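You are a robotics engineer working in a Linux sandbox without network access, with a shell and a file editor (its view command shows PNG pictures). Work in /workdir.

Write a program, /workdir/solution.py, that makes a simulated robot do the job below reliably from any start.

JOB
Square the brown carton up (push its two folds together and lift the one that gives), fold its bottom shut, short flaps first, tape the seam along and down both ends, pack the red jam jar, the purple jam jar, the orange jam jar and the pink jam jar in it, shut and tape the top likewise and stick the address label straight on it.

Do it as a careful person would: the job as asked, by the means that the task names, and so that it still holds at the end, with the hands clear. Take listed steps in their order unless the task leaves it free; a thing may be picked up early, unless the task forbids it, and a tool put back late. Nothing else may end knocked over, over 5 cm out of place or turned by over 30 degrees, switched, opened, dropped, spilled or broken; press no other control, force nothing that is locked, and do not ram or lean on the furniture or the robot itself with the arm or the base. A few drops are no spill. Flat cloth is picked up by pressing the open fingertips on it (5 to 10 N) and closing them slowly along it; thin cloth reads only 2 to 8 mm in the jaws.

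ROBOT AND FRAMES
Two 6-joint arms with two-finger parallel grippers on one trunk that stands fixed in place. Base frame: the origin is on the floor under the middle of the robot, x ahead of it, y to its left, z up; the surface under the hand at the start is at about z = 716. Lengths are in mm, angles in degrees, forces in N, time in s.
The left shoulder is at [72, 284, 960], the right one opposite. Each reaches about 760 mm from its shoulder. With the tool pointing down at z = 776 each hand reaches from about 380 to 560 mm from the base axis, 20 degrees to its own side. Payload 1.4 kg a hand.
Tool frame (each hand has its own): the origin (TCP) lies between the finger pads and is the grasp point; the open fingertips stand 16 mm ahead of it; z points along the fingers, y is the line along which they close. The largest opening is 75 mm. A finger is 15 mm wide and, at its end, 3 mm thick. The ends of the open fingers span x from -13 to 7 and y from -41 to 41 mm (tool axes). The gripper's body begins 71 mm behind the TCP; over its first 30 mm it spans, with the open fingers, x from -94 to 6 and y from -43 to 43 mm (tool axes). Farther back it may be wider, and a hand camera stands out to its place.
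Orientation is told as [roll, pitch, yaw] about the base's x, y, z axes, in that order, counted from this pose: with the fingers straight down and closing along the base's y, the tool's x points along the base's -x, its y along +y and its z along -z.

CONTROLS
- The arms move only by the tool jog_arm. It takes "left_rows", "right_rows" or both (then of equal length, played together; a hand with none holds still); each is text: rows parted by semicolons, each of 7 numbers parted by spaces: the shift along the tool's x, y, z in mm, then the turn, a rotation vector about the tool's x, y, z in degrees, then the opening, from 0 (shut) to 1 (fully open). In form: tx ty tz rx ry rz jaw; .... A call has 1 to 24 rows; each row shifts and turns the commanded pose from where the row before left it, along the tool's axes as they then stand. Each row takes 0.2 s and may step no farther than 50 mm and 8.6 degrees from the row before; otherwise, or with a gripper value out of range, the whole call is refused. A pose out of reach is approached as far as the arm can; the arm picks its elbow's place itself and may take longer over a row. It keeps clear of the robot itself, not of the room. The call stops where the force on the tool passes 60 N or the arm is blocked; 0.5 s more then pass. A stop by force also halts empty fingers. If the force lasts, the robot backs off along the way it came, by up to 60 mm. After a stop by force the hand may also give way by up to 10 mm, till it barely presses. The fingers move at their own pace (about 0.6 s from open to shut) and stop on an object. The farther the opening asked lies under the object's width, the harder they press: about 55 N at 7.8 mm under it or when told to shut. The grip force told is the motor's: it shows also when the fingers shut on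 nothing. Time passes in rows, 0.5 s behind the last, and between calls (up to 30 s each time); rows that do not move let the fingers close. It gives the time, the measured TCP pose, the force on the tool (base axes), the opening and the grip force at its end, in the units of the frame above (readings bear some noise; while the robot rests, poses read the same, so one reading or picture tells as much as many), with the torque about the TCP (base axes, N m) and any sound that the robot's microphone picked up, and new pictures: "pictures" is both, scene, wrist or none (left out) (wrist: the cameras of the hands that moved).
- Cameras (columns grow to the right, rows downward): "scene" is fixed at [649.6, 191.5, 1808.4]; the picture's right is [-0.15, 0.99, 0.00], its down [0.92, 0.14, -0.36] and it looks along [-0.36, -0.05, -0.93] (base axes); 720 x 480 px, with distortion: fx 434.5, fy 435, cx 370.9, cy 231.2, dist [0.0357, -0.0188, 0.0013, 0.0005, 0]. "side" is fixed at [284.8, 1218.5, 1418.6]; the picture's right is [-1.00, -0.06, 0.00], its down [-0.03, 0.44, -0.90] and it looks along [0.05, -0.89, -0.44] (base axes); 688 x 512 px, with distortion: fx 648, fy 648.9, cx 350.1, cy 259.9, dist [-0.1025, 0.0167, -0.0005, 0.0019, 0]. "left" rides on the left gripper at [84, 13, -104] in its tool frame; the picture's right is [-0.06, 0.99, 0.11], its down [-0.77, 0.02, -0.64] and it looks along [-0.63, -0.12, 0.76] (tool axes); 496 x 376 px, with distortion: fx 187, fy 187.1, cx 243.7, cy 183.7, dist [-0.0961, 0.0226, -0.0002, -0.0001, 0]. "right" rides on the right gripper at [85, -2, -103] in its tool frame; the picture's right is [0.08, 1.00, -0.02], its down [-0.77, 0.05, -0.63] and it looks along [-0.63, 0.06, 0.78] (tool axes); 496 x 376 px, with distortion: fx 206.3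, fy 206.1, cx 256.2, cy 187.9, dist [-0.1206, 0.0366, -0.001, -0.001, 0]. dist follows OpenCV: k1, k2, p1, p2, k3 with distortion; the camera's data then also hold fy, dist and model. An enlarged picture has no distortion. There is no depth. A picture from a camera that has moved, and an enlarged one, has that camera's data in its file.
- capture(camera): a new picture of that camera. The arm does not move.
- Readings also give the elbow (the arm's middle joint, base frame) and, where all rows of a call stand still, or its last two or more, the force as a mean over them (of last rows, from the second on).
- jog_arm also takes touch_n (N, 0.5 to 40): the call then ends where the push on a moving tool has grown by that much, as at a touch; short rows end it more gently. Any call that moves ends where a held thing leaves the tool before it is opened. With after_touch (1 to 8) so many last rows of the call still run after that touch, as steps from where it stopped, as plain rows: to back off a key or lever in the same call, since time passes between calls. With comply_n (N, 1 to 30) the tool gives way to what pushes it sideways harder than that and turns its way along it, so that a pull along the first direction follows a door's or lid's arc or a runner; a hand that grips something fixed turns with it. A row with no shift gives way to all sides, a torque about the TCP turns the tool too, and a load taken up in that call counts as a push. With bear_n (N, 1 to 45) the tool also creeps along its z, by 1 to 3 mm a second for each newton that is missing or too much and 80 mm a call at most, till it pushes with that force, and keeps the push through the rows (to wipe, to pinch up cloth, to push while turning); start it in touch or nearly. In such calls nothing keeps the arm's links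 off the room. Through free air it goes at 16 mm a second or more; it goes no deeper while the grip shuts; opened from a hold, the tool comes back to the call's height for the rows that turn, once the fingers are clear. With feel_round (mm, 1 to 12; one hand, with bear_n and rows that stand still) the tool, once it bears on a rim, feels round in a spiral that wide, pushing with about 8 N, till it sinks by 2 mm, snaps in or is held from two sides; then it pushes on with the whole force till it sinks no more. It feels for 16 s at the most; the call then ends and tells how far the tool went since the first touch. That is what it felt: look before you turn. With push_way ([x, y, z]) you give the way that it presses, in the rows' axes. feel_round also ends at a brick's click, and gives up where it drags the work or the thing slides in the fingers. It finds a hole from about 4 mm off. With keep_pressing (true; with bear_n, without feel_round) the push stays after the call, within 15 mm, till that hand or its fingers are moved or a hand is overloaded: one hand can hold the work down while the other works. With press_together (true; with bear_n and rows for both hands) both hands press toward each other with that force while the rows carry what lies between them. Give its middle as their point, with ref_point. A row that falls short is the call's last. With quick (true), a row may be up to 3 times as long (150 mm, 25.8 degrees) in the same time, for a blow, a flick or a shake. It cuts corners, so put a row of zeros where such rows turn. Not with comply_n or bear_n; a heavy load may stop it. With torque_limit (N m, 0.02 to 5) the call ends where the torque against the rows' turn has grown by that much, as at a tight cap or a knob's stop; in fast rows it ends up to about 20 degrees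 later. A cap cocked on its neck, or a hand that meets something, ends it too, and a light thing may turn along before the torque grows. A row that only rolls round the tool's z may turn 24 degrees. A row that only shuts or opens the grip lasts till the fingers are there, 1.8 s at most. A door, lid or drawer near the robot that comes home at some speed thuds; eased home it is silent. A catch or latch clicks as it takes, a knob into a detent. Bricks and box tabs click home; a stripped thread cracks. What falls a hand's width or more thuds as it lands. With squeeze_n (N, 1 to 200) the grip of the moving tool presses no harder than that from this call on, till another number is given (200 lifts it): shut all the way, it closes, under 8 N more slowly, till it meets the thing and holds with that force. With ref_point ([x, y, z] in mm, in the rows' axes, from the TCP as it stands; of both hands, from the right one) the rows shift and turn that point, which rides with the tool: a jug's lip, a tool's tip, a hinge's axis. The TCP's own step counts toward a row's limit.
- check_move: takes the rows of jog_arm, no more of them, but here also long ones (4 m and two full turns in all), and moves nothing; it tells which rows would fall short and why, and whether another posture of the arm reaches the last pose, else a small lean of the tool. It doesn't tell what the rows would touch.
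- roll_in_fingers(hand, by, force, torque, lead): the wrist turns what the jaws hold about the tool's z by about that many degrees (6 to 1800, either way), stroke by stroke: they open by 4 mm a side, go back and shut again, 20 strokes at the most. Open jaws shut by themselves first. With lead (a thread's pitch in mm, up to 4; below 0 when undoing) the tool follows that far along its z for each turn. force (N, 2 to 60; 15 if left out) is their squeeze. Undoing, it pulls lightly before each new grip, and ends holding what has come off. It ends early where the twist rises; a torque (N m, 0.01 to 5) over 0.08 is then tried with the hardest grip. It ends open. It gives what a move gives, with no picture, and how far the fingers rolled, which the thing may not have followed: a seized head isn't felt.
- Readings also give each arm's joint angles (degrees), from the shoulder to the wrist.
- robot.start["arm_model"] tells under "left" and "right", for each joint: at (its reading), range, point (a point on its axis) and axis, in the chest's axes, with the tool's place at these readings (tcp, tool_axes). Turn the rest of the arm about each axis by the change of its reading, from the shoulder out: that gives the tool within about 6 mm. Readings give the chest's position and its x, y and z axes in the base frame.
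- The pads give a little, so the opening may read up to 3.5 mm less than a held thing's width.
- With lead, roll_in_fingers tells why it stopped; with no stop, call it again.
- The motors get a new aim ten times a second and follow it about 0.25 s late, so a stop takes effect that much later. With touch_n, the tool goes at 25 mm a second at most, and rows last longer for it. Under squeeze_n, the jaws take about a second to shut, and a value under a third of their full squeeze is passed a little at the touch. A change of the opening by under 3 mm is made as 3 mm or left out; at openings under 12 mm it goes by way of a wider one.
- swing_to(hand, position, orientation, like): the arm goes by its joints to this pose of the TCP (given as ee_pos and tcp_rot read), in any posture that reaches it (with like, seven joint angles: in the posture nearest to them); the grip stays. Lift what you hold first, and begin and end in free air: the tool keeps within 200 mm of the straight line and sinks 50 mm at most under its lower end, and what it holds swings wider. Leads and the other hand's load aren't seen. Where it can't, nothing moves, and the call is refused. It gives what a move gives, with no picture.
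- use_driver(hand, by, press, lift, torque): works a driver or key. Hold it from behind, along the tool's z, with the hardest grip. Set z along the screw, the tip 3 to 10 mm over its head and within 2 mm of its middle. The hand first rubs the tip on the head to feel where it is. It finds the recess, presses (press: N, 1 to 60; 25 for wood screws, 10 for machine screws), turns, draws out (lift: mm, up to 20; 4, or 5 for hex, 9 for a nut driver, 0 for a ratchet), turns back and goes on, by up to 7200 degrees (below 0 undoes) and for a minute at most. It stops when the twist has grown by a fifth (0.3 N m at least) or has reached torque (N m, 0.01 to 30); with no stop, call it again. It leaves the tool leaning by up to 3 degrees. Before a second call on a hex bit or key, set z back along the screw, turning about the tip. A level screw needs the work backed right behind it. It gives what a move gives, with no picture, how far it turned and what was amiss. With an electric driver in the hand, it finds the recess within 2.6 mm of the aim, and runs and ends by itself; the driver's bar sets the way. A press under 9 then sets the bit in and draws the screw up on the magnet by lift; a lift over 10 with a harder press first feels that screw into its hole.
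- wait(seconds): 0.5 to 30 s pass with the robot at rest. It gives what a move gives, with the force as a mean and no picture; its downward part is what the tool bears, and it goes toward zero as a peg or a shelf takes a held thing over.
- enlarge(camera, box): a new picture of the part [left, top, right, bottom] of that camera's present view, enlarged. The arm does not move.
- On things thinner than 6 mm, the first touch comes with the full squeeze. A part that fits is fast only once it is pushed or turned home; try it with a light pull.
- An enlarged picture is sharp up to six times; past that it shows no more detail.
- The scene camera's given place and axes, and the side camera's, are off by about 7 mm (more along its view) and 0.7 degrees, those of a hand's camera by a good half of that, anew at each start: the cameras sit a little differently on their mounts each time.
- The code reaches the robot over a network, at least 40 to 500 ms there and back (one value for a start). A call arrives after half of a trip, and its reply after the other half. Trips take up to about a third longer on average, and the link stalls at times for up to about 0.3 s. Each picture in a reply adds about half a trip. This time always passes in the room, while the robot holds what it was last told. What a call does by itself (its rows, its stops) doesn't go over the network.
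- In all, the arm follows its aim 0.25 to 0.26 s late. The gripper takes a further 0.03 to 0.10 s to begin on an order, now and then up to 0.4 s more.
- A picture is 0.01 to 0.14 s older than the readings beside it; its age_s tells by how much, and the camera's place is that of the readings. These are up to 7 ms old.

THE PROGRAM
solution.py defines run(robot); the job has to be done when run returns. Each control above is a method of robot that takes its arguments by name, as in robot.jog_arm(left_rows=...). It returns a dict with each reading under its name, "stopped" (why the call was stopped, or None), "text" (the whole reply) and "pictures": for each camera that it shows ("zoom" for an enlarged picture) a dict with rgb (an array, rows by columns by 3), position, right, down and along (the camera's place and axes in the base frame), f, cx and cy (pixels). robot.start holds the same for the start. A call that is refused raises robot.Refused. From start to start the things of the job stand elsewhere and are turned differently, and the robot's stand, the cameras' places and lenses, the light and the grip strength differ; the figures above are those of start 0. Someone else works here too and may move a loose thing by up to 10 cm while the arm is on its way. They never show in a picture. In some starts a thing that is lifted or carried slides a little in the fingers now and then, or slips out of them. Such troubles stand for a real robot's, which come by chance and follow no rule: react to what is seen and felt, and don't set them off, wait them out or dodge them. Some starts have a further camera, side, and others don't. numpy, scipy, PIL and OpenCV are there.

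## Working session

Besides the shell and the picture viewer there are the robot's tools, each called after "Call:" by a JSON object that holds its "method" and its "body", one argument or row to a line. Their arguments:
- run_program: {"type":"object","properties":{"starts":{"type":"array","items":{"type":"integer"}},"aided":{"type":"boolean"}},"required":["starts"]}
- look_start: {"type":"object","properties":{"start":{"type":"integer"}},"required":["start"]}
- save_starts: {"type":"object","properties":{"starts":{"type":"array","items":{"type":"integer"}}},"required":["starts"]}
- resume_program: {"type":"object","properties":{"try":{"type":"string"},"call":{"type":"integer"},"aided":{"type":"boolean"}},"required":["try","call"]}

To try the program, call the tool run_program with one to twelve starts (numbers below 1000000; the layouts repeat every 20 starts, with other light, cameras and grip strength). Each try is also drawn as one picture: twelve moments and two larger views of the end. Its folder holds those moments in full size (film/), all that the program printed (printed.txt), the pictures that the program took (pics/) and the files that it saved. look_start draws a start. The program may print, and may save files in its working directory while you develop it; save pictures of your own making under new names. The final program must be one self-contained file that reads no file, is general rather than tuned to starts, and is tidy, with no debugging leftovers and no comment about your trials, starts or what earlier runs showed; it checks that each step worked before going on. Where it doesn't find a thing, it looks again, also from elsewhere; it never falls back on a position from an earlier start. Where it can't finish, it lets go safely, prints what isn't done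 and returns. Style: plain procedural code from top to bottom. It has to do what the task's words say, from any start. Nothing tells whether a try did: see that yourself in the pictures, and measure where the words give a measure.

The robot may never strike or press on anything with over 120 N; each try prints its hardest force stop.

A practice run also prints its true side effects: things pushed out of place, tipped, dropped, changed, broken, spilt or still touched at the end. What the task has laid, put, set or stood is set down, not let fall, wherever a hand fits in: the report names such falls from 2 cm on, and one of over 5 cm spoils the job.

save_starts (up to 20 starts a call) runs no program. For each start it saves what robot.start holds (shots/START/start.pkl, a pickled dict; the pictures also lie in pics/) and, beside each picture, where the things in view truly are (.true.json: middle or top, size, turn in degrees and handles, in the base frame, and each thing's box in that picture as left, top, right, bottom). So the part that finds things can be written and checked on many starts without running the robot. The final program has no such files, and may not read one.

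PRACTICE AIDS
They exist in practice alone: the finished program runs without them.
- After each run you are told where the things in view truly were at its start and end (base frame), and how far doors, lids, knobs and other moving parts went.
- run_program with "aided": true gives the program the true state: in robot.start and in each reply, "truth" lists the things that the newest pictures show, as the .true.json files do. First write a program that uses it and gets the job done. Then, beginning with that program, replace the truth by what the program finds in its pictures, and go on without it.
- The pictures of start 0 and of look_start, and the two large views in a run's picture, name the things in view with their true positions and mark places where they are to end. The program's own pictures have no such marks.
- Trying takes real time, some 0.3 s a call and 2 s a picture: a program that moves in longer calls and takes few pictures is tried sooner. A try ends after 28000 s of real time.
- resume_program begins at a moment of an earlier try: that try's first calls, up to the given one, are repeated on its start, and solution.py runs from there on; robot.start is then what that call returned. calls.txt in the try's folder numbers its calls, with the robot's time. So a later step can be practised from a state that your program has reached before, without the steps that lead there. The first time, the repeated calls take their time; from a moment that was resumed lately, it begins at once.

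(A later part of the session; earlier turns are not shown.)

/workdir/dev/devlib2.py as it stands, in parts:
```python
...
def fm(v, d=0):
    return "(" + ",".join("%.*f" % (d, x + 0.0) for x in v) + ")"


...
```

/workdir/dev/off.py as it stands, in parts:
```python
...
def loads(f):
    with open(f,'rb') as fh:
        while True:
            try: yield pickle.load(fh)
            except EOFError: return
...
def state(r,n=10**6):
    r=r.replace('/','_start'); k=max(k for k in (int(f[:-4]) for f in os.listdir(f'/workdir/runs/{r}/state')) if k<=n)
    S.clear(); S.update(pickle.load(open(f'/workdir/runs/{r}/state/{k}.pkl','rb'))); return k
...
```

```bash
cd /workdir && cat src/d_survey.py; cat dev/dr; cat dev/dry2.py; cat /tmp/t2.txt
```

```text
# ---------------------------------------------------------------- getting to know the arms

def survey_postures(robot, hand, points, steepness, distance, count):
    """Postures far apart from each other, on the hand's own side, from which its camera sees some points."""
    view, side = look(robot, hand), 1 if hand == "left" else -1
    q = np.random.default_rng(1).uniform((-60, -15, 40, -78, 25, -112), (60, 85, 165, 78, 155, 112), (30000, 6))
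    spheres = balls(hand, q)
    q = q[(room(spheres, hand).min(axis=0) > 40) & ((side * spheres[..., 1] - spheres[..., 3]).min(axis=1) > 45)]
    p, R = forward(hand, view["arms"][hand][0])
    eye, A = R.T @ (view["eye"] - p), R.T @ view["axes"]
    sights = []
    for p, R, spheres in zip(*forward(hand, q), balls(hand, q)):
        trial = dict(view, eye=p + R @ eye, axes=R @ A, balls=spheres[:16])
        away = trial["eye"] - points.mean(axis=0)
        steep = unit(away)[2]
        sights.append(in_sight(trial, points).mean() - 3 * abs(steep - np.clip(steep, *steepness)) - max(0, norm(away) - distance) / 300)
    q = q[np.array(sights) >= min(0.78, np.sort(sights)[-60])]
    scaled, chosen = q / vec(25, 25, 30, 40, 35, 70), [0]
    for _ in range(count):
        chosen.append(norm(scaled[:, None] - scaled[chosen]).min(axis=1).argmax())
    return sorted(q[chosen[1:]], key=lambda one: one[5])


def sighting(view):
    """The flat carton's pose in a camera's own axes, with the weights that its six numbers deserve, or None."""
    doubt = np.r_[30, 30, 30, 5, 5, 5, np.zeros(9)]
    numbers, cover, share = fit([develop(view)], brown, upper_face, S["carton"], doubt, (60, 30, 15, 8, 4, 4))
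    log("sight", view["n"], view["camera"], fm((numbers - S["carton"])[:6], 1), fm(np.sqrt(np.diag(cover)), 1), "%.2f" % share)  #DEV
    if share < 0.6:
        return None
    A, arm = carton_axes(numbers), np.radians(numbers[PLACE] - view["eye"])
    spin, wobble = np.eye(6), np.eye(6)
    spin[3:, 3:], wobble[:3, 3:] = A[:, [2, 0, 1]], np.cross(arm, np.eye(3))
    cover = 2 * spin @ cover @ spin.T + wobble * vec(0.7, 0.7, 0.7, 0.15, 0.15, 0.15) ** 2 @ wobble.T * (view["camera"] in HANDS)
    return view, (numbers[PLACE] - view["eye"]) @ view["axes"], view["axes"].T @ A, np.linalg.inv(np.linalg.cholesky(cover))


def calibrate(views):
    """Finds the arms' and the cameras' errors that make all pictures agree on the flat carton. Gives the pictures that do."""
    sightings = [found for found in map(sighting, views) if found]
    # For each arm: the joints' offsets, the base's shift and tilt, the camera's shift and turn. Then the scene camera's, and the hand cameras' scale.
    usual = np.r_[np.tile(np.r_[0, 0.25, 0.3, np.zeros(7), -0.7, np.zeros(6)], 2), np.zeros(6), 1.008]
    spread = np.r_[np.tile(np.repeat([0.5, 2.2, 20, 0.3, 3, 0.25], [3, 3, 3, 2, 3, 3]), 2), 4, 4, 10, 0.45, 0.45, 0.45, 0.01]

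    def misses(x):
        parts = [(x[4:] - usual) / spread]
        S["carton"][:4], S["mount"]["scene"] = x[:4], x[38:44]
        for hand, arm in zip(HANDS, x[4:38].reshape(2, -1)):
            S["offsets"][hand], S["mount"][hand] = arm[:6], arm[11:]
            S["base"][hand] = BASE[hand] + arm[6:9], from_rotvec(vec(*arm[9:11], 0))
            ahead = BASE[hand] + vec(280, 0, -100)
            parts.append((forward(hand, joints(hand, *rectified(hand, ahead, DOWN_POSE)) + arm[:6])[0] - ahead - 3 * UP) / 4)
        for view, place, A, weights in sightings:
            eye, C = camera_pose(view)
            parts.append(weights @ np.r_[eye + C @ place * x[44] ** (view["camera"] in HANDS) - x[:3], rotvec(C @ A @ about(2, -x[3]))])
        return np.concatenate(parts)

    solved = least_squares(misses, np.r_[S["carton"][:4], usual], loss="soft_l1", f_scale=2.0, ftol=1e-4, x_scale=np.r_[5, 5, 5, 1, spread])
    left_over = norm(misses(solved.x)[len(usual) + 6:].reshape(-1, 6))
    S["table"] = S["carton"][2] - CARD / 2
    log("calib", fm(S["carton"][:4], 1), fm(left_over), "scale %.3f" % solved.x[44], *[fm(a, 1) for a in solved.x[4:38].reshape(2, -1)])  #DEV
    return [view for (view, *_), miss in zip(sightings, left_over) if miss < 8]


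def overview(robot):
    """A picture of the whole table, with the arms out of the way."""
    swing(robot, aside("left"), aside("right"))
    S["scene"] = look(robot, "scene")
    return S["scene"]


def watching(hand, point, aside=0.0):
    """A waypoint from which a hand's camera, held high and some degrees to the side, looks toward a place."""
    way = about(2, aside) @ unit((point - BASE[hand]) * (1, 1, 0))
    place = vec(*(BASE[hand] + 270 * way)[:2], S["table"] + 290)
    return tip(hand, place, lean(way, 5, about(2, -1.5 * aside) @ -way))


def look_down(robot, hand, point):
    swing(robot, **{hand: watching(hand, point)})
    return look(robot, hand)


def search(robot, name, finder, hand, view=None):
    """What a finder gives: from the picture at hand, else from a clear overview, else from a hand's camera."""
    side = 1 if hand == "left" else -1
    for take in (lambda: view or look(robot, "scene"), lambda: overview(robot),
                 lambda: look_down(robot, hand, vec(450, 150 * side, 0)), lambda: look_down(robot, hand, vec(450, 450 * side, 0))):
        found = finder(robot, take())
        if found is not None:
            return found
    raise Trouble("the %s was not found" % name)


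def get_to_know_arms(robot):
    """Looks at the flat carton from many postures, which shows the arms' and cameras' errors and the table's height."""
    S["things"] = {"low things": [(vec(500, 0, 700), np.eye(3), vec(500, 900, 130))], "placard": [(vec(900, 0, 700), np.eye(3), vec(320, 900, 320))],
                   "bench": [(vec(300, -900, 700), np.eye(3), vec(600, 440, 200))]}
    grip(robot, 0.0, 0.0)
    for _ in range(3):
        S["carton"] = search(robot, "carton", lambda _, view: find_flat_carton(view), "left", overview(robot))
        middle = S["carton"][PLACE] + 75 * carton_axes(S["carton"])[:, 0]
        views = [look(robot, "scene", middle, 260)]
        angles = np.arange(0, 360, 15)
        rim = np.column_stack([np.clip(250 * cos(angles), -180, 180), np.clip(180 * sin(angles), -130, 130), 0 * angles])
        for pair in zip(*[survey_postures(robot, hand, middle + rim @ carton_axes(S["carton"]).T, (0.55, 1), 480, 12) for hand in HANDS]):
            swing(robot, *[(*forward(hand, q), 0.0) for hand, q in zip(HANDS, pair)])
            S["reading"] = robot.wait(seconds=0.5)
            views += [look(robot, hand) for hand in HANDS]
        calibrate(views)
        good = calibrate(views)
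        tints = {camera: [view["tint"] for view in good if view["camera"] == camera] for camera in S["mount"]}
        if tints["scene"] and min(len(tints[hand]) for hand in HANDS) >= 8:
            S["tint"] = {camera: np.median(seen, axis=0) for camera, seen in tints.items()}
            return
    raise Trouble("the pictures of the carton do not agree")


def find_jars(robot, view, count):
    """The lids of the jars that are still to be packed; their size tells their height."""
    tray = lying(S["tray"], 40)[0]
    near = look(robot, "scene", tray, 210) if view["camera"] == "scene" else view
    height, (middle, A) = 74, carton_frame()
    for _ in range(2):
        lids = [lid for lid in find_lids(near, tray, 210, height) if box_gap(lid[None], middle, A, HALF_BULK) > -35][:count]
        if len(lids) < count:
            return None
        height = TRAY_FLOOR + JAR_SHAPE * np.mean(lids, axis=0)[3]
    return lids


def jar_boxes(lids):
    return [(lid[:3] - UP * 37, about(2, yaw), vec(27, 12, 37)) for lid in lids for yaw in (0, 45, 90, 135)]


def see_jars(robot, view, count):
    S["tray"] = search(robot, "tray", find_tray, "right", view)
    lids = search(robot, "set of jars", lambda robot, view: find_jars(robot, view, count), "right", view)
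    S["things"].update(tray=tray_boxes(S["tray"]), jars=jar_boxes(lids))
    return lids


def take_stock(robot):
    """Finds all things on the table."""
    view = overview(robot)
    S["on table"] = find_table(view)
    S["gun"] = search(robot, "tape gun", find_gun, "left", view)
    S["label"] = search(robot, "label", find_label, "left", view)
    see_jars(robot, view, 4)
    S["things"] = {"gun": gun_boxes(S["gun"]), "feeder": feeder_boxes(S["label"]), "tray": S["things"]["tray"], "jars": S["things"]["jars"]}
    known = covered(view, joined(carton_slabs(S["carton"]), *[slab(*box) for boxes in S["things"].values() for box in boxes]), 10)
    S["things"].update(placard=find_placard(view, known), cloth=find_cloth(view), bench=find_bench())
#!/bin/bash
cd /workdir
(python3 dev/dry2.py "$(cat $1)" "range(0,10)" > /tmp/o1 2>&1 &  python3 dev/dry2.py "$(cat $1)" "range(10,20)" > /tmp/o2 2>&1; wait); cat /tmp/o1 /tmp/o2 | cut -c1-${2:-400}
exec(open('/workdir/dev/off.py').read())
def setup(s):
    R=Fake(s); S.clear(); S.update(pickle.load(open(f'/workdir/out/lay{s}.pkl','rb'))); S['load']={h:EMPTY for h in HANDS}; S['reading']=R.r
    S['sent']={h:motor_angles(h) for h in HANDS}; [take_aim(h,0) for h in HANDS]; note_carton(S['carton']); DEV['n']=0
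    return Counting(R)
see_carton=lambda robot,*a,**k: note_carton(S['carton'])
peek=lambda *a:None
after_call=lambda r:None
exec(open('/workdir/dev/d2.py').read())
see_gun=lambda robot: lying(S['gun'],GUN_HEIGHT)
peek_gun=peek_label=peek_jars=peek
see_label=lambda robot: lying(S["label"],75)
_op=opening
opening=lambda h: max(_op(h),20)
LOG=[]
def home_in(robot,frame,holds,touch=0,step=8.0,**o): work(robot,frame,holds,step=step,**o); return frame
log=lambda *a: LOG.append('[%d]'%DEV['n']+' '.join(map(str,a)).strip())
def show(place,holds,height=0):
    W=waypoints(lying(vec(*place),height),holds); Q={h:state_of(h,w[0]) for h,w in W.items()}; B={h:balls(h,q[:6],q[6]) for h,q in Q.items()}
    o=[]
    for h in B: 
        g=box_gap(B[h][:,None],*BEAM); o+=[h[0],fm(Q[h][:6]),'beam %.0f:%d'%(g.min(),g.argmin())]
    if len(B)==2:
        g=norm(B['left'][:,None,:3]-B['right'][None,:,:3])-B['left'][:,None,3]-B['right'][None,:,3]; o+=['arms %.0f'%g.min(),np.array(np.unravel_index(g.argmin(),g.shape))]
    print(place,*o)
if __name__=='__main__':
  for s in eval(sys.argv[2]) if len(sys.argv)>2 else range(20):
    robot=setup(s); LOG.clear(); t=time.time()
    try: exec(sys.argv[1])
    except Trouble as e:
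        import traceback; LOG.append('TROUBLE %s %s'%(e,[(f.name,f.lineno) for f in traceback.extract_tb(e.__traceback__)[2:-1]]))
    print(s,'%.0fs'%(time.time()-t),*LOG)
overview=lambda r: swing(r,aside("left"),aside("right"))
check_label=lambda r:None
tape_ran=lambda: S["heard"].append("snap") or True
S["taken"]={}
S["spot"],m=work_spot()
note_carton(resting(lying(S["spot"], ON_FLAPS)[0], (S["spot"][2], 90, 0), 90, 0, np.zeros(4)))
for st in (ready_gun,shut_and_tape,turn_over,shut_and_tape,return_gun,stick_label):
    LOG.append('|'+st.__name__[:3]); st(robot)
    if st is turn_over: S["things"].pop("jars")
LOG[:]=[re.sub(r'\d+ / \d+ |!! ','',l) for l in LOG if 'lag' not in l and 'label g' not in l and 'off' not in l and 'park' not in l and not ('ARMS' in l and int(l.split()[-1])>-12)]
```

```bash
cd /workdir && cat dev/p3.py | head -60; cat dev/d2.py | head -40; cat dev/off.py; cat dev/l; cat dev/tr.py; git status 2>/dev/null | head -3
```

```text
__name__='x'
exec(open('/workdir/dev/p2.py').read())
def frames(kind):
    out=[]
    for s,cal,h,q,J,hit,_ in D:
        S.update(cal)
        if kind=='nom': S['base']={x:(BASE[x],np.eye(3)) for x in HANDS}
        o=[]
        for x in (h,other(h)):
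            qq=q[x]+(misread(x,q[x]) if kind=='true' else 0)
            e,k,w,A,p,R=links(x,qq); F=S['base'][x][1]@about(2,qq[0])@about(1,qq[1]+qq[2]-180)
            b=balls(x,qq,J[x]); o.append((np.array([k,w,p]),np.array([F,A,R]),b[[*range(13),16,17,18,*range(27,31)]]))
        out.append(o)
    return [[np.array([o[i][j] for o in out]) for j in range(3)] for i in range(2)]
hit=np.array([d[5] for d in D])

def fitit(P0,prior=10):
    P0=np.array(P0,float); L=P0[:,0].astype(int); Fr=frames('nom'); n=len(P0)
    def gaps(x):
        P=x[:-3].reshape(-1,4); B=[]
        for o,A,fx in Fr:
            c=o[:,L]+np.einsum('nkij,kj->nki',A[:,L],P[:,:3]); fx=fx.copy(); fx[:,:8,3]+=x[-3]; fx[:,8:13,3]+=x[-2]; fx[:,13:16,3]+=x[-1]
            B.append(np.concatenate([np.concatenate([c,np.broadcast_to(P[:,3:],c.shape[:2]+(1,))],2),fx],1))
        a,b=B; g=norm(a[:,:,None,:3]-b[:,None,:,:3])-a[:,:,None,3]-b[:,None,:,3]
        g[:,n:n+16,n:n+16]=99
        return g
    x0=np.r_[P0[:,1:].ravel(),0,0,0]
    def res(x):
        g=gaps(x).min(axis=(1,2)); return np.r_[np.where(hit,g,np.minimum(g,0)),(x-x0)/prior]
    r=least_squares(res,x0,loss='soft_l1',f_scale=4,max_nfev=25); e=res(r.x)[:len(hit)]
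    print('sd',e[hit].std().round(1),fm(np.percentile(e[hit],(0,2,10,50,90,98,100))),'nohit min',e[~hit].min().round())
    print('  ',*['%d'%l+fm(p) for l,p in zip(L,r.x[:-3].reshape(-1,4))],fm(r.x[-3:]))
    g=gaps(r.x); print('  ',n,[(int(e[k]),)+tuple(map(int,np.unravel_index(g[k].argmin(),g[k].shape))) for k in np.argsort(-e)[:14]])
if 1:
  fitit([(0,0,15,0,33),(0,0,-15,0,33),(0,0,15,45,26),(0,0,-15,45,26),(0,0,0,85,30),(0,0,0,125,30),(0,0,15,180,35),(0,0,-15,180,35),(0,-60,20,245,42),(0,-60,-20,245,42),(0,-30,0,140,20),(1,70,0,0,31),(1,68,0,25,30),(1,30,20,60,22),(1,30,-20,60,22),(2,-44,0,-115,28),(2,-44,0,-145,30),(2,-44,0,-172,30)])


def part2(robot):
    S["spot"], m = work_spot()
    log("spot", fm(S["spot"]), round(m))
    stand_up(robot)
    set_right(robot)


def part3(robot):
    S["things"]["zone"] = [(*lying(S["spot"] - (0, 0, 6), 100), vec(125, 100, 100))]
    S["park"], m = gun_park()
    S["things"].pop("zone")
    take_gun(robot, False)
    lay_gun(robot, False, S["park"])


def part4(robot):
    fold_short_flaps(robot)
    fold_long_flaps(robot)


def part5(robot):
    take_gun(robot, True)
    tape_seam(robot)
    lay_gun(robot, True, S["park"])


def inspect(robot):
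    middle, A = carton_frame()
    for hand, end in (("right", -1), ("left", 1)):
        pts = middle + grid([end * 104], (-40, 0, 40), (-20, 20, 50)) @ A.T
        view = look(robot, hand)
        q = np.random.default_rng(1).uniform((-80, -15, 40, -78, 15, -112), (80, 85, 165, 78, 165, 112), (20000, 6))
        q = q[room(balls(hand, q), hand).min(axis=0) > 25]
        p, R = forward(hand, view["arms"][hand][0])
        eye, C = R.T @ (view["eye"] - p), R.T @ view["axes"]
        p, R = forward(hand, q)
        eyes, along = p + R @ eye, R @ C[:, 2]
        away = eyes - pts.mean(axis=0)
import glob,sys,os
for _f in sorted(glob.glob('/workdir/src/[a-y]_*.py'))+['/workdir/dev/devlib2.py']: exec(compile(open(_f).read(),_f,'exec'))
os.makedirs('/tmp/w',exist_ok=True); os.chdir('/tmp/w'); os.system('rm -rf /tmp/w/my /tmp/w/log.txt /tmp/w/moves.pkl')
def read_pose(h): return vec(*S['reading'][h+'_ee_pos']),Rotation.from_euler('xyz',S['reading'][h+'_tcp_rot'],degrees=True).as_matrix()@DOWN_POSE
def loads(f):
    with open(f,'rb') as fh:
        while True:
            try: yield pickle.load(fh)
            except EOFError: return
class Fake:
    Refused=Exception
    def __init__(s,n):
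        s.start=pickle.load(open('/workdir/shots/%d/start.pkl'%n,'rb')); s.r=dict(s.start); S['reading']=s.r; s.p={h:read_pose(h) for h in HANDS}
    def capture(s,camera):
        pic=dict(s.start['pictures'][camera])
        if camera in HANDS:
            k=S['reading']; S['reading']=s.start; p0,R0=read_pose(camera); S['reading']=k; p,R=s.p[camera]; D=R@R0.T
            pic['position']=p+D@(pic['position']-p0)
            for k in ('right','down','along'): pic[k]=D@pic[k]
        return dict(s.r,pictures={camera:pic})
    def enlarge(s,camera,box): return dict(s.r,pictures={'zoom':s.start['pictures'][camera]})
    def wait(s,seconds): s.r['clock']+=seconds; return dict(s.r)
    def jog_arm(s,**k):
        for h in HANDS:
            if h+'_rows' not in k: continue
            rows=np.array([r.split() for r in k[h+'_rows'].split(';')],float); assert len(rows)<=24 and norm(rows[:,:3]).max()<=50 and norm(rows[:,3:6]).max()<=8.6,rows
            p,R=s.p[h]
            for r in rows: p,R=p+R@r[:3],R@from_rotvec(r[3:6])
            s.p[h]=p,R; s.r[h+'_ee_pos']=list(p); s.r[h+'_tcp_rot']=list(Rotation.from_matrix(R@DOWN_POSE).as_euler('xyz',degrees=True)); s.r[h+'_finger_gap']=75*r[6]
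        s.r['clock']+=len(rows)*.2+.8; s.r['text']='clock'
        return dict(s.r)
def state(r,n=10**6):
    r=r.replace('/','_start'); k=max(k for k in (int(f[:-4]) for f in os.listdir(f'/workdir/runs/{r}/state')) if k<=n)
    S.clear(); S.update(pickle.load(open(f'/workdir/runs/{r}/state/{k}.pkl','rb'))); return k
def pair(a,b):
    g=norm(a[:,None,:3]-b[None,:,:3])-a[:,None,3]-b[None,:,3]; return '%.0f%s'%(g.min(),fm(np.unravel_index(g.argmin(),g.shape)))
def onto(a,slabs):
    g=np.array([box_gap(a[:,None],*s) for s in zip(*slabs)]); return ' '.join('s%d:%.0f(b%d)'%(k,x.min(),x.argmin()) for k,x in enumerate(g) if x.min()<15)
#!/bin/bash
# usage: l run from starts...
r=$1; f=$2; shift; shift
for s in "$@"; do echo "== $s"; awk -v f=$f '{n=substr($1,2)+0} n>=f' /workdir/runs/${r}_start$s/log.txt | grep -v -E "sight|calib|lid " | cut -c1-230 | sed 's/ t-\?0 r-\?0//g; s/-0\([,) ]\)/0\1/g; s/nan/_/g; s/ t90 r-\?0//'; done
# usage: tr.py run/start from to : hands per call in the carton's frame of the first call
exec(open('/workdir/dev/off.py').read())
r=sys.argv[1]; state(r,int(sys.argv[2])); o,A=carton_frame(); last=None
for n in range(int(sys.argv[2]),int(sys.argv[3])+1):
    if state(r,n)!=n: continue
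    s=[]
    for h in HANDS:
        p,R=forward(h,S['aim'][h][:6]); s+=[h[0],fm((fingertip(h)-o)@A),'aim',fm((p+R@FINGERTIP-o)@A),'F',fm(felt(h)@A)]
    if s!=last: print(n,*s)
    last=s
```

```bash
cd /workdir && grep -h "out of reach" runs/080_start*/log.txt | cut -c1-260 | head -12; mkdir -p v/c12 && cp src/* v/c12/; df -h /workdir | tail -1
```

```text
[173]    >> left hand out of reach, approached as far as the arm can: row 4 (row 4: the arm would meet the other arm; short by 4.0 mm and 0.0 degrees)
[106]    >> right hand out of reach, approached as far as the arm can: row 12 (row 12: the arm would meet the other arm; short by 8.0 mm and 6.0 degrees)
[71]    >> right hand out of reach, approached as far as the arm can: row 12 (row 12: the arm would meet the other arm; short by 5.0 mm and 1.0 degrees)
[73]    >> right hand out of reach, approached as far as the arm can: row 1 (row 1: the arm would meet the other arm; short by 9.0 mm and 2.0 degrees)
[167]    >> left hand out of reach, approached as far as the arm can: row 10 (row 10: the arm would meet the other arm; short by 6.0 mm and 1.0 degrees)
[509]    >> left hand out of reach, approached as far as the arm can: row 1 (row 1: the arm can't take that pose from this posture; short by 0.0 mm and 3.0 degrees)
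[162]    >> left hand out of reach, approached as far as the arm can: row 4 (row 4: the arm would meet the other arm; short by 4.0 mm and 0.0 degrees)
[77]    >> left hand out of reach, approached as far as the arm can: row 7 (row 7: the arm would meet the other arm; short by 22.0 mm and 5.0 degrees)
[81]    >> right hand out of reach, approached as far as the arm can: row 11 (row 11: the arm would meet the other arm; short by 10.0 mm and 0.0 degrees)
/dev/vda        252G  4.5G   77G   6% /mkdir: cannot create directory ‘v’: Not a directory
```

```bash
cd /workdir && mkdir -p out/c12 && cp src/* out/c12/; dev/l 080 500 30 | tail -12; cat > /tmp/a.py <<'E'
exec(open('/workdir/dev/off.py').read())
state('080/30',508)
for n,c,d,_ in loads('/workdir/runs/080_start30/moves.pkl'):
    if n in (100,200,300,400,480) or n>=503: print(n,fm(d['left'][0],1),fm(d['left'][1]-d['left'][0],1))
E
python3 /tmp/a.py; grep -l swing_to dev/*.py | head; sed -n 508,511p runs/080_start30/calls.txt | cut -c1-200
```

```text
== 30
[501] gun (310.1,434.4,-53.2) 0.47 0.95
[505] @ taken gun (308,427,774) y-54 t5 in hand (3,0,-7) g22.3 ['rip', 'snap']
[509]    >> left hand out of reach, approached as far as the arm can: row 1 (row 1: the arm can't take that pose from this posture; short by 0.0 mm and 3.0 degrees)
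[509] TROUBLE row 1 (row 1: the arm can't take that pose from this posture; short by 0.0 mm and 3.0 degrees) return_gun:1992 lay_gun:1629 grip:331 play:247
[512]    ~lean r 29
400 (7.5,-0.7,94.6,79.3,91.2,53.3) (-0.4,-0.4,0.2,-0.1,-0.0,-0.8)
480 (13.6,56.4,71.0,-9.3,176.1,-39.0) (0.8,1.0,0.1,-4.6,-4.7,6.2)
503 (31.3,22.8,137.7,17.4,94.7,84.7) (-0.3,-1.4,-0.1,-1.8,-0.7,-0.4)
504 (31.2,13.9,135.1,27.6,95.3,84.6) (-0.6,1.1,1.3,-0.2,-0.5,-0.6)
506 (14.4,24.7,118.6,29.9,92.7,13.7) (-0.6,0.8,1.1,0.5,0.1,-0.3)
507 (14.4,31.2,120.6,21.5,92.7,13.8) (-0.5,-0.7,0.4,-0.3,0.1,-0.3)
508 (14.4,32.1,121.1,22.2,92.6,13.8) (-0.6,-1.6,-0.1,-1.1,-0.1,-0.5)
509 (14.4,32.1,121.1,22.2,92.6,13.8) (-0.7,-1.7,-0.2,-0.9,-0.0,-0.5)
510 (13.7,30.4,121.0,21.4,92.5,13.3) (-0.5,-1.4,3.3,-4.1,-0.0,-0.4)
511 (13.1,11.4,113.3,46.0,92.4,12.8) (-0.7,-3.7,5.3,-4.1,0.1,-0.2)
512 (13.1,11.4,113.3,46.0,92.4,12.8) (-0.6,-3.7,5.3,-4.1,0.1,-0.2)
513 (13.1,11.4,113.3,46.0,92.4,12.8) (-0.6,-3.7,5.3,-4.1,0.1,-0.2)
508 959.7 s jog_arm
509 961.6 s jog_arm
510 962.4 s jog_arm
511 966.1 s jog_arm
```

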